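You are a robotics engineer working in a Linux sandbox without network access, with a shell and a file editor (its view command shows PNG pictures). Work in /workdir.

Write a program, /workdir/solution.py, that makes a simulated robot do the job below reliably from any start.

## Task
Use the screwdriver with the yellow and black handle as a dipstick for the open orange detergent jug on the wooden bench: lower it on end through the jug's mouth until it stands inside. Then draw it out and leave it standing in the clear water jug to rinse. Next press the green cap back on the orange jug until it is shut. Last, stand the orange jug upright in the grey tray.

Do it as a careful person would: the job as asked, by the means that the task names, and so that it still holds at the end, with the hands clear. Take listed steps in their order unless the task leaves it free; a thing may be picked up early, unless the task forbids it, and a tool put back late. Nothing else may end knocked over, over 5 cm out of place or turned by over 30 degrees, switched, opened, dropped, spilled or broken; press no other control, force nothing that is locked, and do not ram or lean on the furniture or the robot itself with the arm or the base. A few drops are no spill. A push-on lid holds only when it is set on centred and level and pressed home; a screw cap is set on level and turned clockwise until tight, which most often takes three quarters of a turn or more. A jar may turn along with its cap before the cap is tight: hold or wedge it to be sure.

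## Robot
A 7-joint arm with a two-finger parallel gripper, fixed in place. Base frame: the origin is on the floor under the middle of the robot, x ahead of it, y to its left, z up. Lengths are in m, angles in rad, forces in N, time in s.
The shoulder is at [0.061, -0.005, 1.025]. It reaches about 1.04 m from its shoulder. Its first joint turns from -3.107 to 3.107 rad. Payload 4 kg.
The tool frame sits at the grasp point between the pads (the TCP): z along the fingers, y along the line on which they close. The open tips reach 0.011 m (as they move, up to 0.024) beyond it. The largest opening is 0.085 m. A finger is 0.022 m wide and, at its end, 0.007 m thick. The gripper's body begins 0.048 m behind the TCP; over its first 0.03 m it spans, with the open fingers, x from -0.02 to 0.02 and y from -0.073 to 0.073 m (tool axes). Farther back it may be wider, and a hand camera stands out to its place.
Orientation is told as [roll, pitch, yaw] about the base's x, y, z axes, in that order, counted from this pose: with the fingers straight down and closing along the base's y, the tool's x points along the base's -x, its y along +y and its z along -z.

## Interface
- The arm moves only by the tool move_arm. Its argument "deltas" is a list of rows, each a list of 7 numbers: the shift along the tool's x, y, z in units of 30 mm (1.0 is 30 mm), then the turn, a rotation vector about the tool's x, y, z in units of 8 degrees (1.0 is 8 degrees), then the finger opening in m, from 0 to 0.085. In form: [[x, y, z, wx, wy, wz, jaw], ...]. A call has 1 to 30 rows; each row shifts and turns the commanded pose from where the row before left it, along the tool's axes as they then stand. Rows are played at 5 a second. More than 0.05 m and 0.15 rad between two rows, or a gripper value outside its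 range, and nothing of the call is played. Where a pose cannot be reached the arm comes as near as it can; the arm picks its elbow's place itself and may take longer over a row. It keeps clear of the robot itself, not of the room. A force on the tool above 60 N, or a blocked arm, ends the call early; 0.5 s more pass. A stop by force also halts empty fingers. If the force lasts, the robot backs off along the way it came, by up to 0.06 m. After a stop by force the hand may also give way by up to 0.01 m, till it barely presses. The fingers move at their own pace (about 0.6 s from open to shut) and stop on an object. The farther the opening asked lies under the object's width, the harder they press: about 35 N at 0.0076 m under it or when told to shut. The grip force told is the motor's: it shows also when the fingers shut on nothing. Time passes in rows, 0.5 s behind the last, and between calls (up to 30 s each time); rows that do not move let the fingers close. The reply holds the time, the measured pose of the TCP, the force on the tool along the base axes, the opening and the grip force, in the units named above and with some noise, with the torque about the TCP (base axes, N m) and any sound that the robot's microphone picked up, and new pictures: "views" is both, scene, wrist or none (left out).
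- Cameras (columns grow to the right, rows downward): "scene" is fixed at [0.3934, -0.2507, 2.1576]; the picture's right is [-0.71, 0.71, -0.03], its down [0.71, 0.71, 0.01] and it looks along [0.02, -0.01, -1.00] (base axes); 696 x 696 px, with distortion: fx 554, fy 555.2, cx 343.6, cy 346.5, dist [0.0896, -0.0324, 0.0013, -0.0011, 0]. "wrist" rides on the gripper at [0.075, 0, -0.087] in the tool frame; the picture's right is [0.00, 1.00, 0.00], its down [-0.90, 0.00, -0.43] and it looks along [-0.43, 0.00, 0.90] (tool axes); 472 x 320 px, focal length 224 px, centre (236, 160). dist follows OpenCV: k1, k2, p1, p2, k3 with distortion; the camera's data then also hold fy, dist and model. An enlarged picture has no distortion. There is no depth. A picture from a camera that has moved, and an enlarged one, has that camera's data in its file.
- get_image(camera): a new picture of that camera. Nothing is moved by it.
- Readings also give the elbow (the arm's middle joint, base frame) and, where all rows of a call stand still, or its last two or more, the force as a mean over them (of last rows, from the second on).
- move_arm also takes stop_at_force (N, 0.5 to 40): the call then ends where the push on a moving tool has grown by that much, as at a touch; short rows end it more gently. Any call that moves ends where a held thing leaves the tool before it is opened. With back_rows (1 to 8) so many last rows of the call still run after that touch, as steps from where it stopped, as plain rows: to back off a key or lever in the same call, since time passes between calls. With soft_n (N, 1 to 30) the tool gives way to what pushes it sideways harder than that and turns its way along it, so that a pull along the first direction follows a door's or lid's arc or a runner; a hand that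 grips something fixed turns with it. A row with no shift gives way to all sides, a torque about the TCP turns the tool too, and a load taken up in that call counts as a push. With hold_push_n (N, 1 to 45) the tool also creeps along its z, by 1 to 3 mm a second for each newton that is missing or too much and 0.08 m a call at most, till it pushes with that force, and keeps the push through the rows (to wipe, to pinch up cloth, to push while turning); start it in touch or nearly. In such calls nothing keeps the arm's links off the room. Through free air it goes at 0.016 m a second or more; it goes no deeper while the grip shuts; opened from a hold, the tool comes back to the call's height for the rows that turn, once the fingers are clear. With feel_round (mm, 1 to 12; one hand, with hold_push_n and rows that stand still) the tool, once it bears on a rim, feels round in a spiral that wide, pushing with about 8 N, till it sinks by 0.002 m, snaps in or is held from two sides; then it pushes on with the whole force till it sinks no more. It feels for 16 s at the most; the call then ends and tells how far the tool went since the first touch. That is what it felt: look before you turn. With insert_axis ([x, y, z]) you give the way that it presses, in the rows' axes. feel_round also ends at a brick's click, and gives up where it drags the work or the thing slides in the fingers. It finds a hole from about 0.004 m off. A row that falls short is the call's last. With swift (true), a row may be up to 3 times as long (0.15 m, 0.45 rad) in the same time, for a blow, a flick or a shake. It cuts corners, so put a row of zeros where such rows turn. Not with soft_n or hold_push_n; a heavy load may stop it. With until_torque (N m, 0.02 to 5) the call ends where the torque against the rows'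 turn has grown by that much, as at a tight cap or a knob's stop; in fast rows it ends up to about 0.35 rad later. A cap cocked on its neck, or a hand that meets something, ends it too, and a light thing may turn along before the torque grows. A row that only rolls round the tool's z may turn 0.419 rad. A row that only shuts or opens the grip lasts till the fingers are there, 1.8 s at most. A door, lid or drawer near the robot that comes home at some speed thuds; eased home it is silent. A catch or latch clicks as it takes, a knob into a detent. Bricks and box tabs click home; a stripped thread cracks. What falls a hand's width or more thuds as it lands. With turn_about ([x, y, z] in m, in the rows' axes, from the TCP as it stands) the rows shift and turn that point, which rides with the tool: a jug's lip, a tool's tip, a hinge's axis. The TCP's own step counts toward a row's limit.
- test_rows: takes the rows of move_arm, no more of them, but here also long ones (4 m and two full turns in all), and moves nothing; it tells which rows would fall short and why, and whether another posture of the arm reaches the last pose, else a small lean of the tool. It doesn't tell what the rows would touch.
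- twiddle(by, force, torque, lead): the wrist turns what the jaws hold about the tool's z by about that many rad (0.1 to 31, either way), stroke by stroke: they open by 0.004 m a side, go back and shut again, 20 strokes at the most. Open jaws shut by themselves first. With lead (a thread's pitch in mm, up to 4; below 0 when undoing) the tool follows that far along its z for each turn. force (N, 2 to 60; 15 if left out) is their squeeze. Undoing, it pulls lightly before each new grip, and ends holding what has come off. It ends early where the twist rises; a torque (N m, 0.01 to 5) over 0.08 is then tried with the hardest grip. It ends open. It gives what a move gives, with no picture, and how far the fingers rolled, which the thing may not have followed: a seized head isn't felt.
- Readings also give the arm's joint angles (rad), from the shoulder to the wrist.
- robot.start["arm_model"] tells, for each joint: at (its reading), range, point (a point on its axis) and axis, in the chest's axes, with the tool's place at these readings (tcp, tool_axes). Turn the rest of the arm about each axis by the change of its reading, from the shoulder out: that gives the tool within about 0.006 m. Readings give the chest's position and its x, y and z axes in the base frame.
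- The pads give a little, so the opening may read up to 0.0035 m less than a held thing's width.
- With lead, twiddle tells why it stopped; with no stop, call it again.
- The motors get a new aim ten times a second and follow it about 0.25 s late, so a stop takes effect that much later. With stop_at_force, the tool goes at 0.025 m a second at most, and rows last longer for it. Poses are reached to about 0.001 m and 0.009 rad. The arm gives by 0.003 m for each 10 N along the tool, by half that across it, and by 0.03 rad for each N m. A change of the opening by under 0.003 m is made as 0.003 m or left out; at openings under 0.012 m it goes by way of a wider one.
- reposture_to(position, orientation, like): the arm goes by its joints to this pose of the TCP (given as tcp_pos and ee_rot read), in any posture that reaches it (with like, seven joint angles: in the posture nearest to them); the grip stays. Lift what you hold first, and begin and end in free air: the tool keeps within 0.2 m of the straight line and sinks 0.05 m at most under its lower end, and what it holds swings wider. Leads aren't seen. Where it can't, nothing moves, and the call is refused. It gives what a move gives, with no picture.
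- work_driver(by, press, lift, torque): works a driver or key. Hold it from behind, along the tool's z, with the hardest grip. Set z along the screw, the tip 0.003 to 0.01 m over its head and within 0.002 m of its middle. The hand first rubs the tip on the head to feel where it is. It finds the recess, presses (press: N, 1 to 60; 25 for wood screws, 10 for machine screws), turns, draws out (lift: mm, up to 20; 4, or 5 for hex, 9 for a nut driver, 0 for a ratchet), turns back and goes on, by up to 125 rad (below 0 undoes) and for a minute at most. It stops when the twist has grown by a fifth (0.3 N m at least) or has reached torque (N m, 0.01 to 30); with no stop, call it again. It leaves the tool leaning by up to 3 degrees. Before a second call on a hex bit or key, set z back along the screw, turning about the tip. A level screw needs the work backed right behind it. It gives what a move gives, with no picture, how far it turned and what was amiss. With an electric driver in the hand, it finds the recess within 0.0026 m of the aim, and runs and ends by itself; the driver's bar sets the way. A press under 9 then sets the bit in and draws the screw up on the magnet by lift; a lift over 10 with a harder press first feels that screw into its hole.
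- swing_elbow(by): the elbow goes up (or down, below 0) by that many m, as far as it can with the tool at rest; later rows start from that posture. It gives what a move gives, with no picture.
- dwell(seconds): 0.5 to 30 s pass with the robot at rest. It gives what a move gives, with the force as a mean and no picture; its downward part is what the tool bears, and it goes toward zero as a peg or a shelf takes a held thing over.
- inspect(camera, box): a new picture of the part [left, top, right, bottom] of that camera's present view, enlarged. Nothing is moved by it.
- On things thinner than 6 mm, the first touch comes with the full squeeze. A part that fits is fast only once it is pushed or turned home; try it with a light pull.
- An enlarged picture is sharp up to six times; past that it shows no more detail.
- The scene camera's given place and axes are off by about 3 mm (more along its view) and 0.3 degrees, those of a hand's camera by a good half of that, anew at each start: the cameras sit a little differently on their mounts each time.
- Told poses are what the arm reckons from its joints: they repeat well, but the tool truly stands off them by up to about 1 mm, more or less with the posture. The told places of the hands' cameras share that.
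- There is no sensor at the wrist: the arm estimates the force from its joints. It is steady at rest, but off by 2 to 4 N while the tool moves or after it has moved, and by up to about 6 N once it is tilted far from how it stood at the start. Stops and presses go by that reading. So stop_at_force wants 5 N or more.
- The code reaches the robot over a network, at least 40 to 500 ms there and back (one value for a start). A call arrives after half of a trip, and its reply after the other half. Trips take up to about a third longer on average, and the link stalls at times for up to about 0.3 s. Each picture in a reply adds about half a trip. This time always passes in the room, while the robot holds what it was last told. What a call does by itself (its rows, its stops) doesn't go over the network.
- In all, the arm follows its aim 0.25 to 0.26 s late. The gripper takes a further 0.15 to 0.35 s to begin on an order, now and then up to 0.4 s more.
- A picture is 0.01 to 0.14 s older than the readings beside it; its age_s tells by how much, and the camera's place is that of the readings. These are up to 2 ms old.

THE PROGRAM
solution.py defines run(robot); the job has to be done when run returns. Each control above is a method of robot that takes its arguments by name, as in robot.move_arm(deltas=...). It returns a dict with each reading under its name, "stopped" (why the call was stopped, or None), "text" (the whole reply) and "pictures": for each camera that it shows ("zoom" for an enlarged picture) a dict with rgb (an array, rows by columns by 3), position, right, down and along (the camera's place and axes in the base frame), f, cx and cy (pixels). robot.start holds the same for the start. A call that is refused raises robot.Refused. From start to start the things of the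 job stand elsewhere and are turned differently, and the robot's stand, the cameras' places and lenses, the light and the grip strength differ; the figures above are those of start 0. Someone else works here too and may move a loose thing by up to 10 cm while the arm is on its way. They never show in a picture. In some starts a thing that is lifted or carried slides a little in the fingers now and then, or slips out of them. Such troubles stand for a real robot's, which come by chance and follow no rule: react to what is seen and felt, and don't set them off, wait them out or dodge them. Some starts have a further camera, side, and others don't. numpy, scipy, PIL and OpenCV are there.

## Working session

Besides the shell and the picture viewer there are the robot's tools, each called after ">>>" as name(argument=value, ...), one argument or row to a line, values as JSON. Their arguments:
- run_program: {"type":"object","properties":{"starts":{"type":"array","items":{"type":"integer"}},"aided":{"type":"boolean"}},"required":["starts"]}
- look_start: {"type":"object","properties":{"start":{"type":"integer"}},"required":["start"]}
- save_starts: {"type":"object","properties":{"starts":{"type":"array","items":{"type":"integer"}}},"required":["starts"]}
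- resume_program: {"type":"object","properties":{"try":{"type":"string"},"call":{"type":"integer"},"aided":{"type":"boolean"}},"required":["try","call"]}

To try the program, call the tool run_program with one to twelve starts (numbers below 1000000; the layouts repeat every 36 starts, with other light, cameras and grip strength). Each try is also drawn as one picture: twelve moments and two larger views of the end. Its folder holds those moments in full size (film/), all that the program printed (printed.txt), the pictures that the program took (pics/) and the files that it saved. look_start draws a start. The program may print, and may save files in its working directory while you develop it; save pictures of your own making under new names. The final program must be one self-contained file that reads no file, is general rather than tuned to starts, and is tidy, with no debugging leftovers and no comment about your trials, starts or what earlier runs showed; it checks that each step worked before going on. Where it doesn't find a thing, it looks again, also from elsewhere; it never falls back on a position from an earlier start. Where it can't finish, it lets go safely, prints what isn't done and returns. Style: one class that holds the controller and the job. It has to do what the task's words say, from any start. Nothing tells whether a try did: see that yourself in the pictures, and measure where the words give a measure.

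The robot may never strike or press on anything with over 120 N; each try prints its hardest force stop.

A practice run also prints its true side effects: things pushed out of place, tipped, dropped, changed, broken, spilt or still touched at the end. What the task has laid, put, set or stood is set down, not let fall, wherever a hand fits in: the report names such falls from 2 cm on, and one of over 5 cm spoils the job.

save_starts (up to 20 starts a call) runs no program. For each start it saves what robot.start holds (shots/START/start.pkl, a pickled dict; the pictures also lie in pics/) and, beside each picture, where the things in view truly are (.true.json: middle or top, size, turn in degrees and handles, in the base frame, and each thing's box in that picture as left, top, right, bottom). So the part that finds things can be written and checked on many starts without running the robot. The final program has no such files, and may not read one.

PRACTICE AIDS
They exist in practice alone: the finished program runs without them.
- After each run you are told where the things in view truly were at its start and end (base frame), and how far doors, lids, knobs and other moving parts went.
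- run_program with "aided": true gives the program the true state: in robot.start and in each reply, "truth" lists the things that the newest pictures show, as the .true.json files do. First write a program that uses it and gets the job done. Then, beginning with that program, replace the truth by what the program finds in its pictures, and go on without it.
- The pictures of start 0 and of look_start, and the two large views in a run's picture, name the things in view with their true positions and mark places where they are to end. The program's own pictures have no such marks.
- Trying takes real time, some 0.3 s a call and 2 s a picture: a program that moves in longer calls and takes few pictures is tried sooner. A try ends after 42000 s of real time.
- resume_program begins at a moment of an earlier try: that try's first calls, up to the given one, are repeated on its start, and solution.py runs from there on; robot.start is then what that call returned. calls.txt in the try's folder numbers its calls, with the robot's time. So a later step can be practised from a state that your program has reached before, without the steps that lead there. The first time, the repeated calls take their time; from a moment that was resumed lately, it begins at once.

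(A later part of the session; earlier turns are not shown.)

>>> run_program(
  starts=[171,172,173,174,175,176,177,178,179,180,181,182],
)

```text
start 171: the program ran to its end; ended at 330 s after 153 calls; force stops 0; side effects: none; picture: runs/059_start171/film.png
truly, at the start (base frame, m): flat screwdriver middle [0.332, -0.568, 0.895], turned 140.0 degrees; detergent jug middle [0.522, -0.441, 0.962], turned -135.0 degrees; water jug middle [0.155, -0.679, 0.955], turned 124.0 degrees; odds and ends tray middle [0.742, -0.15, 0.895], turned -88.0 degrees
truly, at the end (base frame, m): flat screwdriver middle [0.16, -0.716, 0.987], turned 66.0 degrees; detergent jug middle [0.741, -0.156, 0.966], turned -90.0 degrees; water jug middle [0.155, -0.679, 0.955], turned 124.0 degrees; odds and ends tray middle [0.742, -0.15, 0.895], turned -88.0 degrees
truly, parts that move: machine bolts drawer slides from 0 (shut) to 105 (open) mm: 0 at the start, 0 to 0 on the way, 0 at the end; wire nuts drawer slides from 0 (shut) to 105 (open) mm: 0 at the start, 0 to 0 on the way, 0 at the end; wall plugs drawer slides from 0 (shut) to 105 (open) mm: -0 at the start, -0 to -0 on the way, -0 at the end; hose washers drawer slides from 0 (shut) to 105 (open) mm: 0 at the start, 0 to 0 on the way, 0 at the end; sandpaper drawer slides from 0 (shut) to 320 (open) mm: 0 at the start, 0 to 0 on the way, 0 at the end; end caps drawer slides from 0 (shut) to 105 (open) mm: 0 at the start, 0 to 0 on the way, 0 at the end; brass screws drawer slides from 0 (shut) to 105 (open) mm: 0 at the start, 0 to 0 on the way, 0 at the end; spacers drawer slides from 0 (shut) to 105 (open) mm: -0 at the start, -0 to -0 on the way, -0 at the end
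Trouble: the jug has slid in the fingers

start 172: the program ran to its end; ended at 226 s after 112 calls; force stops 0; side effects: none; picture: runs/059_start172/film.png
truly, at the start (base frame, m): flat screwdriver middle [0.202, -0.561, 0.895], turned -135.0 degrees; detergent jug middle [0.512, -0.434, 0.962], turned 25.0 degrees; water jug middle [0.063, -0.697, 0.955], turned 140.0 degrees; odds and ends tray middle [0.69, -0.089, 0.895], turned 96.0 degrees; detergent jug cap middle [0.457, -0.321, 0.899], turned 135.0 degrees
truly, at the end (base frame, m): flat screwdriver middle [0.071, -0.73, 0.988], turned 68.0 degrees; detergent jug middle [0.701, -0.082, 0.966], turned 64.0 degrees; water jug middle [0.063, -0.697, 0.955], turned 140.0 degrees; odds and ends tray middle [0.69, -0.089, 0.895], turned 96.0 degrees
truly, parts that move: machine bolts drawer slides from 0 (shut) to 105 (open) mm: 0 at the start, 0 to 0 on the way, 0 at the end; wall plugs drawer slides from 0 (shut) to 105 (open) mm: -0 at the start, -0 to -0 on the way, -0 at the end; hose washers drawer slides from 0 (shut) to 105 (open) mm: 0 at the start, 0 to 0 on the way, 0 at the end; sandpaper drawer slides from 0 (shut) to 320 (open) mm: 0 at the start, 0 to 0 on the way, 0 at the end; end caps drawer slides from 0 (shut) to 105 (open) mm: 0 at the start, 0 to 0 on the way, 0 at the end; brass screws drawer slides from 0 (shut) to 105 (open) mm: 0 at the start, 0 to 0 on the way, 0 at the end; eye screws drawer slides from 0 (shut) to 105 (open) mm: 0 at the start, 0 to 0 on the way, 0 at the end; flat washers drawer slides from 0 (shut) to 105 (open) mm: 0 at the start, 0 to 0 on the way, 0 at the end

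start 173: the program ran to its end; ended at 250 s after 120 calls; force stops 0; side effects: none; picture: runs/059_start173/film.png
truly, at the start (base frame, m): flat screwdriver middle [0.424, -0.287, 0.895], turned -165.0 degrees; detergent jug middle [0.485, -0.46, 0.962], turned -141.0 degrees; water jug middle [0.212, -0.655, 0.955], turned -130.0 degrees; odds and ends tray middle [0.688, -0.077, 0.895], turned 132.0 degrees; detergent jug cap middle [0.611, -0.167, 0.899], turned 135.0 degrees
truly, at the end (base frame, m): flat screwdriver middle [0.22, -0.659, 0.988], turned 75.0 degrees; detergent jug middle [0.678, -0.086, 0.966], turned -85.0 degrees; water jug middle [0.212, -0.655, 0.955], turned -130.0 degrees; odds and ends tray middle [0.688, -0.077, 0.895], turned 132.0 degrees
truly, parts that move: hex nuts drawer slides from 0 (shut) to 105 (open) mm: 0 at the start, 0 to 0 on the way, 0 at the end; tap seals drawer slides from 0 (shut) to 105 (open) mm: 0 at the start, 0 to 0 on the way, 0 at the end; machine bolts drawer slides from 0 (shut) to 105 (open) mm: 0 at the start, 0 to 0 on the way, 0 at the end; wire nuts drawer slides from 0 (shut) to 105 (open) mm: 0 at the start, 0 to 0 on the way, 0 at the end; flat washers drawer slides from 0 (shut) to 105 (open) mm: 0 at the start, 0 to 0 on the way, 0 at the end; shelf pins drawer slides from 0 (shut) to 105 (open) mm: 0 at the start, 0 to 0 on the way, 0 at the end; bumpers drawer slides from 0 (shut) to 105 (open) mm: -0 at the start, -0 to -0 on the way, -0 at the end; wall plugs drawer slides from 0 (shut) to 105 (open) mm: -0 at the start, -0 to -0 on the way, -0 at the end

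start 174: the program ran to its end; ended at 280 s after 128 calls; force stops 0; side effects: none; picture: runs/059_start174/film.png
truly, at the start (base frame, m): flat screwdriver middle [0.211, -0.624, 0.895], turned -135.0 degrees; detergent jug middle [0.381, -0.519, 0.962], turned -68.0 degrees; water jug middle [0.066, -0.77, 0.955], turned 150.0 degrees; odds and ends tray middle [0.619, -0.233, 0.895], turned -73.0 degrees; detergent jug cap middle [0.465, -0.383, 0.899], turned 135.0 degrees
truly, at the end (base frame, m): flat screwdriver middle [0.074, -0.798, 0.988], turned 61.0 degrees; detergent jug middle [0.62, -0.242, 0.966], turned -78.0 degrees; water jug middle [0.066, -0.77, 0.955], turned 150.0 degrees; odds and ends tray middle [0.619, -0.233, 0.895], turned -73.0 degrees
truly, parts that move: sandpaper drawer slides from 0 (shut) to 320 (open) mm: 0 at the start, 0 to 0 on the way, 0 at the end; end caps drawer slides from 0 (shut) to 105 (open) mm: 0 at the start, 0 to 0 on the way, 0 at the end; brass screws drawer slides from 0 (shut) to 105 (open) mm: 0 at the start, 0 to 0 on the way, 0 at the end; spacers drawer slides from 0 (shut) to 105 (open) mm: -0 at the start, -0 to -0 on the way, -0 at the end; eye screws drawer slides from 0 (shut) to 105 (open) mm: 0 at the start, 0 to 0 on the way, 0 at the end; hose washers drawer slides from 0 (shut) to 105 (open) mm: 0 at the start, 0 to 0 on the way, 0 at the end; shelf pins drawer slides from 0 (shut) to 105 (open) mm: 0 at the start, 0 to 0 on the way, 0 at the end; wall plugs drawer slides from 0 (shut) to 105 (open) mm: -0 at the start, -0 to -0 on the way, -0 at the end

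start 175: the program ran to its end; ended at 284 s after 129 calls; force stops 0; side effects: none; picture: runs/059_start175/film.png
truly, at the start (base frame, m): flat screwdriver middle [0.316, -0.507, 0.895], turned -88.0 degrees; detergent jug middle [0.447, -0.383, 0.962], turned -40.0 degrees; water jug middle [0.134, -0.673, 0.955], turned 163.0 degrees; odds and ends tray middle [0.65, -0.115, 0.895], turned 105.0 degrees; detergent jug cap middle [0.518, -0.207, 0.899], turned 135.0 degrees
truly, at the end (base frame, m): flat screwdriver middle [0.15, -0.7, 0.988], turned 71.0 degrees; detergent jug middle [0.66, -0.118, 0.966], turned -48.0 degrees; water jug middle [0.134, -0.673, 0.955], turned 163.0 degrees; odds and ends tray middle [0.65, -0.115, 0.895], turned 105.0 degrees
truly, parts that move: bumpers drawer slides from 0 (shut) to 105 (open) mm: -0 at the start, -0 to -0 on the way, -0 at the end; sandpaper drawer slides from 0 (shut) to 320 (open) mm: 0 at the start, 0 to 0 on the way, 0 at the end; end caps drawer slides from 0 (shut) to 105 (open) mm: 0 at the start, 0 to 0 on the way, 0 at the end; brass screws drawer slides from 0 (shut) to 105 (open) mm: 0 at the start, 0 to 0 on the way, 0 at the end; spacers drawer slides from 0 (shut) to 105 (open) mm: -0 at the start, -0 to -0 on the way, -0 at the end; driver drawer slides from 0 (shut) to 320 (open) mm: 0 at the start, 0 to 0 on the way, 0 at the end; eye screws drawer slides from 0 (shut) to 105 (open) mm: 0 at the start, 0 to 0 on the way, 0 at the end; large plugs drawer slides from 0 (shut) to 105 (open) mm: 0 at the start, 0 to 0 on the way, 0 at the end

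start 176: the program ran to its end; ended at 286 s after 118 calls; force stops 0; side effects: none; picture: runs/059_start176/film.png
truly, at the start (base frame, m): flat screwdriver middle [0.279, -0.468, 0.895], turned -116.0 degrees; detergent jug middle [0.427, -0.514, 0.962], turned -127.0 degrees; water jug middle [0.144, -0.619, 0.955], turned -41.0 degrees; odds and ends tray middle [0.745, -0.214, 0.895], turned -137.0 degrees; detergent jug cap middle [0.48, -0.298, 0.899], turned 135.0 degrees
truly, at the end (base frame, m): flat screwdriver middle [0.115, -0.631, 0.99], turned 65.0 degrees; detergent jug middle [0.741, -0.216, 0.966], turned -137.0 degrees; water jug middle [0.144, -0.619, 0.955], turned -41.0 degrees; odds and ends tray middle [0.745, -0.214, 0.895], turned -137.0 degrees
truly, parts that move: sandpaper drawer slides from 0 (shut) to 320 (open) mm: 0 at the start, 0 to 0 on the way, 0 at the end; end caps drawer slides from 0 (shut) to 105 (open) mm: 0 at the start, 0 to 0 on the way, 0 at the end; brass screws drawer slides from 0 (shut) to 105 (open) mm: 0 at the start, 0 to 0 on the way, 0 at the end; driver drawer slides from 0 (shut) to 320 (open) mm: 0 at the start, 0 to 0 on the way, 0 at the end; spacers drawer slides from 0 (shut) to 105 (open) mm: -0 at the start, -0 to -0 on the way, -0 at the end; large plugs drawer slides from 0 (shut) to 105 (open) mm: 0 at the start, 0 to 0 on the way, 0 at the end; fender washers drawer slides from 0 (shut) to 105 (open) mm: 0 at the start, 0 to 0 on the way, 0 at the end; lock nuts drawer slides from 0 (shut) to 105 (open) mm: 0 at the start, 0 to 0 on the way, 0 at the end

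start 177: the program ran to its end; ended at 387 s after 176 calls; force stops 0; side effects: none; picture: runs/059_start177/film.png
truly, at the start (base frame, m): flat screwdriver middle [0.213, -0.472, 0.895], turned 122.0 degrees; detergent jug middle [0.351, -0.391, 0.962], turned -68.0 degrees; water jug middle [0.032, -0.643, 0.955], turned 7.0 degrees; odds and ends tray middle [0.629, -0.208, 0.895], turned -33.0 degrees; detergent jug cap middle [0.445, -0.204, 0.899], turned 135.0 degrees
truly, at the end (base frame, m): flat screwdriver middle [-0.006, -0.67, 0.986], turned 58.0 degrees; detergent jug middle [0.637, -0.209, 0.966], turned -33.0 degrees; water jug middle [0.032, -0.643, 0.955], turned 7.0 degrees; odds and ends tray middle [0.629, -0.208, 0.895], turned -34.0 degrees
truly, parts that move: cable clips drawer slides from 0 (shut) to 105 (open) mm: -0 at the start, -0 to -0 on the way, -0 at the end; bumpers drawer slides from 0 (shut) to 105 (open) mm: -0 at the start, -0 to -0 on the way, -0 at the end; dowels drawer slides from 0 (shut) to 105 (open) mm: 0 at the start, 0 to 0 on the way, 0 at the end; eye screws drawer slides from 0 (shut) to 105 (open) mm: 0 at the start, 0 to 0 on the way, 0 at the end; fender washers drawer slides from 0 (shut) to 105 (open) mm: 0 at the start, 0 to 0 on the way, 0 at the end; large plugs drawer slides from 0 (shut) to 105 (open) mm: 0 at the start, 0 to 0 on the way, 0 at the end; lock nuts drawer slides from 0 (shut) to 105 (open) mm: 0 at the start, 0 to 0 on the way, 0 at the end; spacers drawer slides from 0 (shut) to 105 (open) mm: -0 at the start, -0 to -0 on the way, -0 at the end
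Trouble: the screwdriver slipped from the fingers
Trouble: the screwdriver slipped from the fingers

start 178: the program ran to its end; ended at 275 s after 123 calls; force stops 0; side effects: none; picture: runs/059_start178/film.png
truly, at the start (base frame, m): flat screwdriver middle [0.308, -0.377, 0.895], turned 46.0 degrees; detergent jug middle [0.441, -0.419, 0.962], turned 109.0 degrees; water jug middle [0.237, -0.622, 0.955], turned -52.0 degrees; odds and ends tray middle [0.723, -0.154, 0.895], turned 51.0 degrees
truly, at the end (base frame, m): flat screwdriver middle [0.217, -0.625, 0.988], turned 78.0 degrees; detergent jug middle [0.714, -0.141, 0.966], turned 87.0 degrees; water jug middle [0.237, -0.622, 0.955], turned -52.0 degrees; odds and ends tray middle [0.723, -0.154, 0.895], turned 51.0 degrees
truly, parts that move: hex nuts drawer slides from 0 (shut) to 105 (open) mm: 0 at the start, 0 to 0 on the way, 0 at the end; tap seals drawer slides from 0 (shut) to 105 (open) mm: 0 at the start, 0 to 0 on the way, 0 at the end; machine bolts drawer slides from 0 (shut) to 105 (open) mm: 0 at the start, 0 to 0 on the way, 0 at the end; wire nuts drawer slides from 0 (shut) to 105 (open) mm: 0 at the start, 0 to 0 on the way, 0 at the end; flat washers drawer slides from 0 (shut) to 105 (open) mm: 0 at the start, 0 to 0 on the way, 0 at the end; shelf pins drawer slides from 0 (shut) to 105 (open) mm: 0 at the start, 0 to 0 on the way, 0 at the end; wall plugs drawer slides from 0 (shut) to 105 (open) mm: -0 at the start, -0 to -0 on the way, -0 at the end; hose washers drawer slides from 0 (shut) to 105 (open) mm: 0 at the start, 0 to 0 on the way, 0 at the end

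start 179: the program ran to its end; ended at 250 s after 113 calls; force stops 0; side effects: none; picture: runs/059_start179/film.png
truly, at the start (base frame, m): flat screwdriver middle [0.341, -0.371, 0.895], turned -114.0 degrees; detergent jug middle [0.434, -0.485, 0.962], turned -104.0 degrees; water jug middle [0.138, -0.664, 0.955], turned -83.0 degrees; odds and ends tray middle [0.707, -0.048, 0.895], turned 92.0 degrees
truly, at the end (base frame, m): flat screwdriver middle [0.127, -0.661, 0.988], turned 62.0 degrees; detergent jug middle [0.705, -0.056, 0.966], turned -90.0 degrees; water jug middle [0.138, -0.664, 0.955], turned -83.0 degrees; odds and ends tray middle [0.707, -0.048, 0.895], turned 92.0 degrees
truly, parts that move: hex nuts drawer slides from 0 (shut) to 105 (open) mm: -0 at the start, -0 to -0 on the way, -0 at the end; tap seals drawer slides from 0 (shut) to 105 (open) mm: 0 at the start, 0 to 0 on the way, 0 at the end; wall plugs drawer slides from 0 (shut) to 105 (open) mm: -0 at the start, -0 to -0 on the way, -0 at the end; hose washers drawer slides from 0 (shut) to 105 (open) mm: 0 at the start, 0 to 0 on the way, 0 at the end; sandpaper drawer slides from 0 (shut) to 320 (open) mm: 0 at the start, 0 to 0 on the way, 0 at the end; end caps drawer slides from 0 (shut) to 105 (open) mm: 0 at the start, 0 to 0 on the way, 0 at the end; brass screws drawer slides from 0 (shut) to 105 (open) mm: 0 at the start, 0 to 0 on the way, 0 at the end; spacers drawer slides from 0 (shut) to 105 (open) mm: -0 at the start, -0 to -0 on the way, -0 at the end

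start 180: the program ran to its end; ended at 374 s after 179 calls; force stops 0; side effects: none; picture: runs/059_start180/film.png
truly, at the start (base frame, m): flat screwdriver middle [0.313, -0.471, 0.895], turned 82.0 degrees; detergent jug middle [0.555, -0.378, 0.962], turned 147.0 degrees; water jug middle [0.133, -0.602, 0.955], turned -110.0 degrees; odds and ends tray middle [0.788, -0.132, 0.895], turned 145.0 degrees
truly, at the end (base frame, m): flat screwdriver middle [0.138, -0.607, 0.988], turned 57.0 degrees; detergent jug middle [0.783, -0.125, 0.966], turned 146.0 degrees; water jug middle [0.133, -0.602, 0.955], turned -110.0 degrees; odds and ends tray middle [0.788, -0.132, 0.895], turned 145.0 degrees
truly, parts that move: machine bolts drawer slides from 0 (shut) to 105 (open) mm: 0 at the start, 0 to 0 on the way, 0 at the end; wire nuts drawer slides from 0 (shut) to 105 (open) mm: 0 at the start, 0 to 0 on the way, 0 at the end; hex nuts drawer slides from 0 (shut) to 105 (open) mm: 0 at the start, 0 to 0 on the way, 0 at the end; tap seals drawer slides from 0 (shut) to 105 (open) mm: 0 at the start, 0 to 0 on the way, 0 at the end; long screws drawer slides from 0 (shut) to 105 (open) mm: 0 at the start, 0 to 0 on the way, 0 at the end; felt pads drawer slides from 0 (shut) to 105 (open) mm: -0 at the start, -0 to -0 on the way, -0 at the end; cable clips drawer slides from 0 (shut) to 105 (open) mm: -0 at the start, -0 to -0 on the way, -0 at the end; wall plugs drawer slides from 0 (shut) to 105 (open) mm: -0 at the start, -0 to -0 on the way, -0 at the end
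Trouble: the screwdriver slipped from the fingers
Trouble: the screwdriver slipped from the fingers

start 181: the program ran to its end; ended at 274 s after 115 calls; force stops 0; side effects: none; picture: runs/059_start181/film.png
truly, at the start (base frame, m): flat screwdriver middle [0.168, -0.503, 0.895], turned -116.0 degrees; detergent jug middle [0.359, -0.505, 0.962], turned 43.0 degrees; water jug middle [0.016, -0.717, 0.955], turned 135.0 degrees; odds and ends tray middle [0.545, -0.173, 0.895], turned -91.0 degrees; detergent jug cap middle [0.392, -0.315, 0.899], turned 135.0 degrees; hose washer middle [0.563, -0.549, 1.211], turned -139.0 degrees; wall plug middle [0.561, -0.551, 1.284], turned -127.0 degrees; flat washer middle [0.615, -0.496, 1.28], turned -144.0 degrees; eye screw middle [0.619, -0.493, 1.141], turned -144.0 degrees; tap seal middle [0.671, -0.441, 1.211], turned -139.0 degrees; hex nut middle [0.674, -0.437, 1.283], turned -142.0 degrees; hose washers drawer middle [0.581, -0.568, 1.224], slid to 0.0 (shut 0.0, open 0.105); bumper middle [0.673, -0.439, 1.141], turned -127.0 degrees; shelf pins drawer middle [0.636, -0.513, 1.224], slid to 0.0 (shut 0.0, open 0.105); wall plugs drawer middle [0.581, -0.568, 1.294], slid to -0.0 (shut 0.0, open 0.105); flat washers drawer middle [0.636, -0.513, 1.294], slid to 0.0 (shut 0.0, open 0.105)
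truly, at the end (base frame, m): flat screwdriver middle [0.021, -0.752, 0.988], turned 59.0 degrees; detergent jug middle [0.543, -0.167, 0.966], turned 91.0 degrees; water jug middle [0.016, -0.717, 0.955], turned 135.0 degrees; odds and ends tray middle [0.545, -0.173, 0.895], turned -91.0 degrees
truly, parts that move: hose washers drawer slides from 0 (shut) to 105 (open) mm: 0 at the start, 0 to 0 on the way, 0 at the end; shelf pins drawer slides from 0 (shut) to 105 (open) mm: 0 at the start, 0 to 0 on the way, 0 at the end; wall plugs drawer slides from 0 (shut) to 105 (open) mm: -0 at the start, -0 to -0 on the way, -0 at the end; flat washers drawer slides from 0 (shut) to 105 (open) mm: 0 at the start, 0 to 0 on the way, 0 at the end; machine bolts drawer slides from 0 (shut) to 105 (open) mm: 0 at the start, 0 to 0 on the way, 0 at the end; wire nuts drawer slides from 0 (shut) to 105 (open) mm: 0 at the start, 0 to 0 on the way, 0 at the end; long screws drawer slides from 0 (shut) to 105 (open) mm: 0 at the start, 0 to 0 on the way, 0 at the end; sandpaper drawer slides from 0 (shut) to 320 (open) mm: 0 at the start, 0 to 0 on the way, 0 at the end

start 182: the program ran to its end; ended at 234 s after 114 calls; force stops 0; side effects: none; picture: runs/059_start182/film.png
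truly, at the start (base frame, m): flat screwdriver middle [0.377, -0.545, 0.895], turned -90.0 degrees; detergent jug middle [0.508, -0.344, 0.962], turned -137.0 degrees; water jug middle [0.149, -0.668, 0.955], turned -106.0 degrees; odds and ends tray middle [0.757, -0.192, 0.895], turned -82.0 degrees
truly, at the end (base frame, m): flat screwdriver middle [0.147, -0.666, 0.988], turned 72.0 degrees; detergent jug middle [0.744, -0.194, 0.966], turned -118.0 degrees; water jug middle [0.149, -0.668, 0.955], turned -106.0 degrees; odds and ends tray middle [0.757, -0.192, 0.895], turned -82.0 degrees
truly, parts that move: sandpaper drawer slides from 0 (shut) to 320 (open) mm: 0 at the start, 0 to 0 on the way, 0 at the end; driver drawer slides from 0 (shut) to 320 (open) mm: 0 at the start, 0 to 0 on the way, 0 at the end; end caps drawer slides from 0 (shut) to 105 (open) mm: 0 at the start, 0 to 0 on the way, 0 at the end; lock nuts drawer slides from 0 (shut) to 105 (open) mm: 0 at the start, 0 to 0 on the way, 0 at the end; flat washers drawer slides from 0 (shut) to 105 (open) mm: 0 at the start, 0 to 0 on the way, 0 at the end; shelf pins drawer slides from 0 (shut) to 105 (open) mm: 0 at the start, 0 to 0 on the way, 0 at the end; wall plugs drawer slides from 0 (shut) to 105 (open) mm: -0 at the start, -0 to -0 on the way, -0 at the end; hex nuts drawer slides from 0 (shut) to 105 (open) mm: 0 at the start, 0 to 0 on the way, 0 at the end
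```

```bash
cd /workdir && sed -n 330,860p solution.py
```

```text
            except (RuntimeError, self.robot.Refused) as trouble:
                print(f'Trouble: {trouble}')
        for _, text in self.steps_left():
            print(f'Not done: {text}')

    # ---- The screwdriver ----

    def take_driver(self):
        jug = self.driver_stands_in()
        if jug:
            self.draw_driver_from(jug)
        else:
            self.pick_up(DRIVER, self.plan_lying_grasp)
            self.move(self.pose + 0.04 * RISE, step=0.012)
            self.fit_held(self.look())

    def draw_driver_from(self, jug):
        self.grip(AJAR)
        _, grasp = self.approach(DRIVER, lambda: self.plan_standing_grasp(jug))
        self.lower(grasp)
        pose = self.things[DRIVER]
        lean = (np.pi / 2 - pose[4]) * np.cos(pose[3] - grasp[3])
        self.things[DRIVER] = np.r_[pose[:3], grasp[3], np.pi / 2 - lean]
        self.take(DRIVER)
        self.lower(self.upright_in(jug, grasp[3], 0.025), 10)
        for _ in range(3):  # once more for each slide in the fingers
            self.lower(self.upright_in(jug, grasp[3], RIM[jug] + OVER_RIM), 10)
            hold = self.held[DRIVER]
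            self.fit_held(self.look())
            if np.linalg.norm((hold - self.held[DRIVER])[:3]) < 0.012:
                break

    def plan_lying_grasp(self):
        """A grasp by the butt or, where there is no room for it, a move to where there is."""
        pose = self.things[DRIVER]
        grasp = tool_for(pose, BUTT_HOLD)
        room = self.sweep([grasp + 0.06 * RISE, grasp], skip=[DRIVER]).min()
        if room >= 0.015:
            return [grasp + 0.06 * RISE, grasp]
        moves = [(4 + crowding(room), [grasp])]
        spots = self.spots_for(DRIVER, 0)
        later = self.room_to_stand(tool_for(spots, BUTT_HOLD), {DRIVER: BUTT_HOLD})
        spots, later = (each[np.argsort(-later)[:600]] for each in (spots, later))
        worth = crowding(later - 0.008) + 5 * np.maximum(0.1 - self.on_bench(spots[:, :3])[:, 0], 0)
        for skew, depth, turn, tilt in itertools.product((0, 0.5, -0.5), DEPTHS, (0, np.pi),
                                                         (0, 0.2, -0.2, 0.45, 0.7)):
            grasp = tool_for(np.r_[place(pose, (-depth, 0, 0)), pose[3] + turn + skew, tilt],
                             np.array([0, 0, 0.011, 0, 0]))
            room = self.sweep([grasp + 0.06 * RISE, grasp], skip=[DRIVER]).min()
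            cost = 4 * abs(skew) + 0.3 * abs(tilt) + DEPTHS[depth] + crowding(room + 0.004)
            if cost < min(each for each, _ in moves):
                hold = hold_on(grasp, squared(pose, grasp))
                more, goal = self.best_shift(DRIVER, grasp, hold, spots, worth)
                moves.append((cost + more, [grasp, goal]))
        cost, path = min(moves, key=lambda move: move[0])
        if np.isinf(cost):
            raise RuntimeError('no room to take the screwdriver')
        return [path[0] + 0.06 * RISE, *path]

    def plan_standing_grasp(self, jug):
        pose = self.things[DRIVER]
        paths, costs = [], []
        for azimuth in np.r_[self.headings(pose), self.pose[3]]:
            lean = (np.pi / 2 - pose[4]) * heading(pose[3] - azimuth)
            grasp = tool_for(np.r_[pose[:3], azimuth, np.pi / 2 - lean[0]], BUTT_HOLD)
            paths.append([drawn_back(grasp), grasp, grasp + (RIM[jug] + OVER_RIM) * RISE])
            costs.append(5 * abs(lean[1]) + span(self.pose, paths[-1][0]))
        return self.choose(paths, costs, skip=[DRIVER, jug])[:2]

    def upright_in(self, jug, azimuth, height, lean=0.0, offset=0.0):
        """The tool's pose that has the screwdriver's tip at this height in the jug."""
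        tip = self.things[jug][:3] + height * UP - offset * heading(azimuth)
        butt = tip + LENGTH * (np.cos(lean) * UP + np.sin(lean) * heading(azimuth))
        butt += self.skew * (LENGTH - max(RIM[jug] - height, 0)) * heading(azimuth + np.pi / 2)
        return tool_for(np.r_[butt, azimuth, np.pi / 2 - lean], self.held[DRIVER])

    def plan_insertion(self, jug):
        paths, costs = [], []
        for azimuth in self.headings(self.things[jug]):
            rest = self.upright_in(jug, azimuth, FLOOR, LEAN[jug], TIP_OFFSET)
            paths.append([self.upright_in(jug, azimuth, RIM[jug] + OVER_RIM),
                          self.upright_in(jug, azimuth, 0.09), rest, drawn_back(rest)])
            aside = abs(azimuth - bearing(self.things[jug]))
            costs.append(0.5 * abs(aside - 0.5) + 0.1 * abs(azimuth - self.pose[3]))
        return self.choose(paths, costs, skip=[jug], low=True)

    def stand_driver_in(self, jug):
        if DRIVER not in self.held:
            self.take_driver()
        for again in range(4):
            before = self.things[jug]
            self.look_aslant_at(jug)
            above = self.plan_insertion(jug)[0]
            self.travel(above)
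            view = self.look()
            self.fit_held(view)
            if self.is_below(view, jug) or again and apart(before, self.things[jug]) < 0.012:
                break
        else:
            raise RuntimeError(f'the {jug} is not under the screwdriver')
        self.settle(self.upright_in(jug, above[3], RIM[jug] + 0.025))
        self.lower(self.upright_in(jug, above[3], 0.09), 6)
        rest = self.upright_in(jug, above[3], FLOOR, LEAN[jug], TIP_OFFSET)
        self.lower(rest + 0.02 * RISE, 6)
        self.set_down(rest, AJAR)
        self.move(drawn_back(self.pose), step=0.015)
        self.observe(DRIVER)
        if self.driver_stands_in() != jug:
            raise RuntimeError(f'the screwdriver does not stand in the {jug}')

    def driver_stands_in(self):
        pose = self.things[DRIVER]
        if DRIVER not in self.held and on_end(pose):
            return min((JUG, WATER), key=lambda jug: apart(pose, self.things[jug]))

    # ---- The cap ----

    def plan_cap_grasp(self):
        pose = self.things[CAP]
        paths, costs = [], []
        for azimuth, tilt in itertools.product(self.headings(pose), (LOOK_DOWN, 0.6)):
            grasp = np.r_[pose[:3] + CAP_GRIP * UP, azimuth, tilt]
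            paths.append([grasp + 0.06 * RISE, grasp])
            costs.append(0.3 * abs(azimuth - bearing(grasp)) + tilt)
        if not pose[4]:
            with contextlib.suppress(RuntimeError):
                return self.choose(paths, costs, [CAP, JUG] if self.cap_is_up() else [CAP], True)
        return self.plan_cap_move()

    def plan_cap_move(self):
        """A move of the cap to where there is room, with a quarter turn up if it has fallen."""
        pose = self.things[CAP]
        middle = place(pose, (0, 0, CAP_GRIP if np.cos(pose[4]) > -0.5 else CAP_HEIGHT - CAP_GRIP))

        def turn_by(grasp):
            turn = sum(TURNING) - 2 * grasp[4]
            gain = np.cos(facing(pose, grasp[3])[4] + turn) - np.cos(pose[4])
            return turn * (abs(turn) > 1.5 and gain > 0.5)

        azimuths = pose[3] + np.arange(0, 6.2, np.pi if on_end(pose) else np.pi / 12)
        grasps = [tool_for(np.r_[middle, azimuth, tilt], np.zeros(5))
                  for azimuth, tilt in itertools.product(azimuths, (*TURNING, -0.3, 0, 0.3, 0.6))]
        paths = [[grasp + 0.06 * RISE, grasp] for grasp in grasps]
        costs = [span(self.pose, grasp) - 2 * abs(turn_by(grasp)) for grasp in grasps]
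        above, grasp = self.choose(paths, costs, skip=[CAP], low=True)
        pose = facing(pose, grasp[3])
        hold, tilt = hold_on(grasp, pose), pose[4] + turn_by(grasp)
        spots = self.spots_for(CAP, tilt)
        level = tool_for(spots, hold) * (1, 1, 1, 1, 0)
        if np.cos(tilt) < 0.5:  # another quarter turn will follow
            tilts = TURNING[::1 if np.sin(tilt) > 0 else -1]
            regrasps = [tool_for(level + (0, 0, 0, back, each), np.zeros(5))
                        for back, each in zip((0, np.pi), tilts)]
        else:
            regrasps = [np.c_[level[:, :3], bearing(level), np.full(len(level), LOOK_DOWN)]]
        later = np.max([self.room_to_stand(each, {}, [CAP]) for each in regrasps], 0)
        cost, goal = self.best_shift(CAP, grasp, hold, spots, crowding(later))
        if np.isinf(cost):
            raise RuntimeError('no room to move the cap')
        return [above, grasp, goal]

    def take_cap(self):
        self.pick_up(CAP, self.plan_cap_grasp)
        if self.things[CAP][2] < TOP + SEAT / 2:  # its known height shows the camera's error
            self.fit_held(self.look())
            error = carried(self.pose, self.held[CAP])[2] - TOP
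            self.mount -= error * tool_axes(self.pose)[2]
        self.move(self.pose + 0.04 * RISE, step=0.012)

    def cap_over_neck(self, azimuth, height, ahead=0.0, tilt=0.0):
        foot = self.things[JUG][:3] + (RIM[JUG] + height) * UP + ahead * heading(azimuth)
        return tool_for(np.r_[foot, azimuth, tilt], self.held[CAP])

    def plan_capping(self):
        paths, costs = [], []
        for azimuth in self.headings(self.things[JUG]):
            path = [self.cap_over_neck(azimuth, *stage) for stage in CAPPING]
            paths.append([self.cap_over_neck(azimuth, 0.04, -0.105), *path])
            costs.append(0.3 * abs(azimuth - bearing(path[0])) + 1.5 * self.hazard(paths[-1][0]))
        return self.choose(paths, costs, skip=[JUG], low=True)

    def set_cap_on(self):
        """Hooks the tilted cap's low edge over the neck, which centres it, and levels it."""
        azimuth = self.approach(JUG, self.plan_capping)[0][3]
        self.check_cap_hold()
        self.move(self.cap_over_neck(azimuth, *CAPPING[0]), step=0.02)
        self.fit_held(self.look())
        self.check_cap_hold()
        tilted, *hooking, seated = (self.cap_over_neck(azimuth, *stage) for stage in CAPPING[1:])
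        self.settle(tilted)
        self.move(*hooking, step=0.008, stop_at_force=8)
        if self.feel(seated - 0.012 * RISE, 6, step=0.002):
            raise RuntimeError('the cap did not meet the neck')
        if self.pose[2] > seated[2] + 0.009:
            raise RuntimeError('the cap is caught on the rim')
        self.release(OPEN)
        self.move(self.pose + 0.06 * RISE, step=0.015)
        self.observe(CAP)
        if not self.cap_is_seated():
            raise RuntimeError('the cap does not sit on the neck')

    def check_cap_hold(self):
        middle = place(carried(self.pose, self.held[CAP]), (0, 0, CAP_GRIP))
        if np.linalg.norm(middle - self.pose[:3]) > 0.009:
            self.level = True  # so it is put down and taken anew
            raise RuntimeError('the cap has slid in the fingers')

    def plan_press(self):
        top = self.things[CAP][:3] + CAP_HEIGHT * UP
        paths, costs = [], []
        for azimuth, tilt in itertools.product(self.headings(top), (LOOK_DOWN, 0.6)):
            touch = tool_for(np.r_[top, azimuth, tilt], FINGERTIP)
            paths.append([touch + 0.04 * RISE, touch])
            costs.append(span(self.pose, touch) + tilt)
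        return self.choose(paths, costs, skip=[CAP, JUG])

    def press_cap(self):
        """Presses the middle of the cap with the shut fingers, ever harder, until it snaps."""
        above, touch = self.approach(CAP, self.plan_press)
        self.grip(0)
        if self.feel(touch - 0.012 * RISE, 6, step=0.003):
            raise RuntimeError('the fingers did not meet the cap')
        for _ in range(18):
            if self.shut or self.reading['ft_force'][2] > 48:
                break
            self.move(self.pose - 0.0025 * RISE)
        self.shut = True  # put to the proof when the jug is lifted by it
        self.move(above, step=0.015)
        self.grip(OPEN)
        self.observe(CAP)
        if not self.cap_is_on():
            raise RuntimeError('the cap did not stay on the neck')

    def cap_is_up(self):
        return CAP not in self.held and self.things[CAP][2] > TOP + SEAT / 2

    def cap_is_on(self):
        return self.cap_is_up() and apart(self.things[CAP], self.things[JUG]) < 0.03

    def cap_is_seated(self):
        return self.cap_is_on() and self.things[CAP][2] < self.things[JUG][2] + SEAT + 0.007

    # ---- The shut jug ----

    def place_in_tray(self, start, hold):
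        """The tool's best pose for standing the jug in the tray, and how awkward that is."""
        tray = self.things[TRAY]
        end, askew = block((0, np.pi), np.radians([0, 20, -20, 35, -35]))[:, :2].T
        middles = tray[:3] + FLOOR * UP - 0.015 * heading(tray[3] + end)
        goals = tool_for(np.c_[middles, tray[3] + end + askew, 0 * end], hold)
        room = self.room_to_stand(goals, {JUG: hold}, [CAP, TRAY])
        backward = ((start - tray)[:3] * heading(goals[:, 3])).sum(1) / apart(start, tray)
        costs = (0.3 * np.abs(askew) + 0.3 * np.abs(goals[:, 3] - bearing(goals))
                 + span(start, goals) + 0.5 * np.maximum(backward, 0) + crowding(room))
        return goals[np.argmin(costs)], costs.min()

    def plan_jug_grasp(self):
        jug = self.things[JUG]
        paths, costs = [], []
        for azimuth, tilt in itertools.product(self.headings(jug), (LOOK_DOWN, 0.6)):
            grasp = np.r_[self.things[CAP][:2], jug[2] + SEAT + CAP_GRIP, azimuth, tilt]
            paths.append([grasp + 0.06 * RISE, grasp])
            costs.append(self.place_in_tray(grasp, hold_on(grasp, jug))[1]
                         + tilt + 0.3 * abs(azimuth - bearing(jug)))
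        return self.choose(paths, costs, skip=[CAP, JUG])

    def carry_to_tray(self):
        """Carries the jug low, looks at it and at the tray from near by, and crosses the rim."""
        hold = self.held[CAP]
        for _ in range(4):
            tray = self.things[TRAY]
            goal, cost = self.place_in_tray(self.pose, self.held[JUG])
            if np.isinf(cost):
                raise RuntimeError('no room for the hand at the tray')
            way = self.route(goal + 0.036 * RISE, [TRAY])
            poses = np.vstack([np.linspace(a, b) for a, b in zip([self.pose, *way], way)])
            self.travel(poses[np.argmax(apart(poses, tray) < 0.175)])
            view = self.look()
            self.check_jug_follows(view)
            self.fit_held(view)
            if span(hold, self.held[CAP]) > 0.013:
                raise RuntimeError('the jug has slid in the fingers')
            self.update(view, TRAY)
            if apart(tray, self.things[TRAY]) < 0.012:
                self.move(self.pose + 0.012 * RISE, step=0.006)
                self.travel(goal + 0.048 * RISE, [TRAY])
                return goal
        raise RuntimeError('the tray does not stay in one place')

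    def check_jug_follows(self, view):
        left, lifted = self.things[JUG], view['held'][JUG]
        views = self.unhidden([view], JUG, left)
        if (apart(left, lifted) > 0.06 and self.match(views, JUG, left) > GOOD_MATCH
                and self.score(views, JUG, left) > self.score(views, JUG, lifted)):
            self.lose_jug()

    def lose_jug(self):
        del self.held[JUG]
        self.level = False
        raise RuntimeError('the cap came off the jug')

    def jug_is_in_tray(self):
        tray = self.things[TRAY]
        along, across, _ = np.abs((self.things[CAP] - tray)[:3] @ thing_axes(tray))
        return along < 0.05 and across < 0.02

    # ---- Handling ----

    def headings(self, point):
        return bearing(point) + np.radians(np.arange(-90, 91, 15))

    def approach(self, name, plan):
        """Goes to the start of a planned path and looks; plans anew while the thing has moved."""
        for _ in range(4):
            path, before = plan(), self.things[name]
            self.travel(path[0])
            self.observe(name)
            after = self.things[name]
            turn = (thing_axes(after) - thing_axes(before))[:, 0 if name == DRIVER else 2]
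            stands = name == DRIVER and on_end(before) and on_end(after)  # its lean is uncertain
            if apart(before, after) < 0.012 and (stands or np.linalg.norm(turn) < 0.07):
                return [pose + (after - before) * (1, 1, 0, 0, 0) for pose in path]
        raise RuntimeError(f'the {name} does not stay in one place')

    def pick_up(self, name, plan):
        """Grips a thing, having first moved it wherever the plan ends with a place for it."""
        for _ in range(7):
            self.look_down_at(name)
            self.grip(OPENING[name])
            above, grasp, *spot = self.approach(name, plan)
            if not self.feel(grasp, 8):
                print(f'Trouble: the fingers met something beside the {name}')
                tips = block([0], (-self.jaw / 2, self.jaw / 2), [0.012]) @ tool_axes(self.pose).T
                self.bumps += [(*(self.pose[:3] + tip), 0.012) for tip in tips]
                self.move(above, step=0.015)
                continue
            self.bumps = []
            self.take(name, level=bool(spot))
            if not spot:
                return
            self.move(grasp + 0.04 * RISE, step=0.01)
            self.travel(spot[0] + 0.04 * RISE)
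            self.set_down(spot[0], OPENING[name])
            self.move(self.pose + 0.06 * RISE)
        raise RuntimeError(f'the {name} does not come to lie as needed')

    def take(self, *names, level=False):
        opening, width = self.jaw, WIDTH[names[0]]
        if DRIVER in names and apart(self.pose, self.things[DRIVER]) > COLLAR:
            width = SHAFT_WIDTH
        if abs(self.grip(0) - width) > min(0.006, 0.6 * width):
            self.grip(opening)
            raise RuntimeError(f'the fingers missed the {names[0]}')
        if CAP in names:
            self.things[CAP] = facing(self.things[CAP], self.pose[3])
        else:
            self.things[DRIVER] = squared(self.things[DRIVER], self.pose)
        self.held = {name: hold_on(self.pose, self.things[name]) for name in names}
        self.level, self.skew = level, 0.0

    def resting(self):
        return {name: pose for name, pose in self.things.items() if name not in self.held}

    def release(self, opening):
        self.things.update({name: carried(self.pose, hold) for name, hold in self.held.items()})
        self.held, self.level = {}, False
        self.grip(opening)

    def check_grip(self):
        left = 'left the tool' in (self.reading['stopped'] or '')
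        if self.held and (left or self.reading['grip_width'] < 0.002):
            lost = ' and the '.join(self.held)
            self.release(OPEN)
            raise RuntimeError(f'the {lost} slipped from the fingers')
        if JUG in self.held and not self.shut:
            self.things[JUG] = rested(JUG, carried(self.pose, self.held[JUG]))
            self.lose_jug()

    def set_down(self, goal, opening):
        """Lowers the load until it bears, near the goal's height, and lets go."""
        name = next(iter(self.held))
        highest = carried(goal, self.held[name])[2] + 0.018
        if self.feel(goal - 0.025 * RISE, 6, step=0.002):
            if JUG in self.held:
                self.lose_jug()
            raise RuntimeError('the load found nothing to stand on')
        if carried(self.pose, self.held[name])[2] > highest:
            self.fit_held(self.look())  # it may have slid in the fingers
        if carried(self.pose, self.held[name])[2] > highest:
            raise RuntimeError('the load met something on its way down')
        self.release(opening)

    def spots_for(self, name, tilt):
        """Poses, drawn at random, in which a thing rests well on the bench with this tilt."""
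        spots = self.random.uniform((0, -0.46, 0, 0, 0), (0.28, 0.46, 0, 2 * np.pi, 0), (12000, 5))
        spots[:, :3] = place(self.bench, spots[:, :3])
        spots[:, [2, 4]] = rested(name, tilt * np.eye(5)[4])[[2, 4]]
        bulk = np.array(BULK[name])
        inward = self.on_bench(spots[:, None, :3] + bulk[:, :3] @ thing_axes(spots).swapaxes(1, 2))
        return spots[(np.abs(inward[..., 0] - 0.15) + bulk[:, 3]).max(1) < 0.135]

    def best_shift(self, name, start, hold, spots, costs=0):
        """The cost and the tool's pose of the best of these spots; a low, straight way is liked."""
        goals = tool_for(spots, hold)
        costs = 1 + costs + span(start, goals) + crowding(self.room_to_stand(goals, {name: hold}))
        for i in np.argsort(costs)[:60]:
            way = np.linspace(start, goals[i], 25) + 0.04 * RISE
            if self.clearance(way, [name], True, {name: hold}).min() > MARGIN:
                costs[i] -= 1
                break
        return costs.min(), goals[np.argmin(costs)]

    def room_to_stand(self, poses, held, skip=()):
        return np.minimum(*(self.clearance(poses + height * RISE, [*held, *skip], True, held)
                            for height in (0, 0.06)))

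    def put_down(self):
        if self.held:
            name = JUG if JUG in self.held else next(iter(self.held))
            hold = self.held[name]
            spots = self.spots_for(name, carried(self.pose, hold)[4])
            cost, goal = self.best_shift(name, self.pose, hold, spots)
            if np.isinf(cost):
                raise RuntimeError(f'no room to put the {name} down')
            for pose in self.route(goal + 0.04 * RISE):
                self.lower(pose, 10)
            self.set_down(goal, OPEN)
            self.move(self.pose + 0.06 * RISE)

    def let_go_below(self):
        """Lowers the load where it is, and lets go only if something bears it."""
        if self.held:
            self.feel(np.r_[self.pose[:2], TOP, self.pose[3:]], 6)
            if self.reading['stopped']:
                self.release(OPEN)
                self.get_clear()

    # ---- Looking ----

    def survey(self):
        """Finds the bench and all things from high up, and checks what has been done so far."""
        views, found = [], {}
        for stations in SURVEYS:
            shots = []
            for pose in self.survey_poses(stations):
                self.travel(pose)
                shots.append(self.shoot())
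            if self.wood is None:
                self.gauge_colours(shots[1]['rgb'])
            views += [self.prepare(shot) for shot in shots]
            if not self.things:
                self.find_bench(views)
            found = {name: name in self.held or self.locate(views, name, REACH.get(name))
                     for name in THINGS}
            if found[DRIVER] and self.driver_stands_in():  # it hides much of that jug
                found[self.driver_stands_in()] = True
            if all(found.values()):
                self.rinsing &= self.driver_stands_in() == WATER
                self.shut &= self.cap_is_on()
                self.stowed &= self.shut and self.jug_is_in_tray()
                return
        raise RuntimeError('not seen: ' + ', '.join(name for name in found if not found[name]))

    def survey_poses(self, stations):
        return [tool_for(np.r_[point, self.bench[3], 0.52], CAMERA)
                for point in place(self.bench, stations)]

    def find_bench(self, views):
        points = place(self.bench, block(np.arange(-0.09, 0.1, 0.03), (-0.05, 0, 0.05)))
        pose = self.best(views, BENCH, [np.r_[point, self.bench[3:]] for point in points])
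        self.bench = self.refine(views, BENCH, pose, np.vstack([2 * SLIDE, TURN / 6]), 4)

    def look_at(self, name, height, backs):
        """Observes a thing from this height and one of these distances back, best the first."""
        middle = middle_of(name, self.things[name])
        paths, costs, tilts = [], [], (LOOK_DOWN, 0.6, 0.3, 0.8)
        for azimuth, tilt, back in itertools.product(self.headings(middle), tilts, backs):
            point = np.r_[middle[:2], TOP + height] - back * heading(azimuth)
            pose = tool_for(np.r_[point, azimuth, tilt], CAMERA)
            paths.append([pose])
            costs.append(abs(tilt - LOOK_DOWN) + 0.3 * abs(azimuth - bearing(middle))
                         + 5 * abs(back - backs[0]) + self.hazard(pose))
        pose, = self.choose(paths, costs)
        self.travel(pose)
        if any(self.twists()) and not self.held:  # there is room to undo them only high up
            self.travel(min(self.survey_poses(SURVEYS[0]), key=lambda high: span(high, pose)))
            self.travel(pose)
        self.observe(name)

    def look_down_at(self, name):
        self.look_at(name, self.things[name][2] - TOP + 0.26, (0, 0.04, 0.08, 0.14))

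    def look_aslant_at(self, jug):
        """Looks at a jug from where neither its cap nor a thing in the hand hides it."""
        self.look_at(jug, 0.41, (0.12, 0.15, 0.1, 0.18))

    def observe(self, name):
        view = self.look()
        self.fit_held(view)
        if not self.update(view, name):
            raise RuntimeError(f'the {name} is not seen where it was')

    def update(self, view, name):
        """Locates this thing anew, and any other that is plainly no longer where it was."""
        for other, pose in self.resting().items():
            sight = middle_of(other, pose) - view['position']
            if other == name or on_end(pose) or np.hypot(*sight[:2]) > -1.2 * sight[2]:
                continue  # a shallow view misleads
            views = self.unhidden([view], other, pose)
            if (self.share_seen(views, other, pose) > 0.4
                    and self.match(views, other, pose) < GOOD_MATCH):
                self.locate([view], other, 0.16, least=0.6)
        return self.locate([view], name, 0.16)

    def locate(self, views, name, within=None, least=GOOD_MATCH):
        """Keeps the best fit of a thing, anywhere or this near to its last place, if it is good."""
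        fits = [self.fit(views, name, pose) for pose in self.search(views, name)]
        if name == DRIVER:
            fits += self.standing_fits(views)
        if name == CAP:
            fits += self.side_fits(views, [pose for _, pose in fits])
            fits += [self.fit(views, CAP, pose) for pose in self.search(views, CAP, SEAT)]
        if name == WATER and TRAY in self.things:  # the tray has the water's colour
            fits = [fit for fit in fits if apart(fit[1], self.things[TRAY]) > 0.08]
        last = self.things.get(name)
        if last is not None:
            fits = [fit for fit in fits if not within or apart(fit[1], last) < within]
            if on_end(last) == (name == CAP):
                merit, pose = self.fit(views, name, rested(name, last))
                fits.append((merit + 0.05, pose))
        merit, pose = max(fits, key=lambda fit: fit[0], default=(0, None))
```

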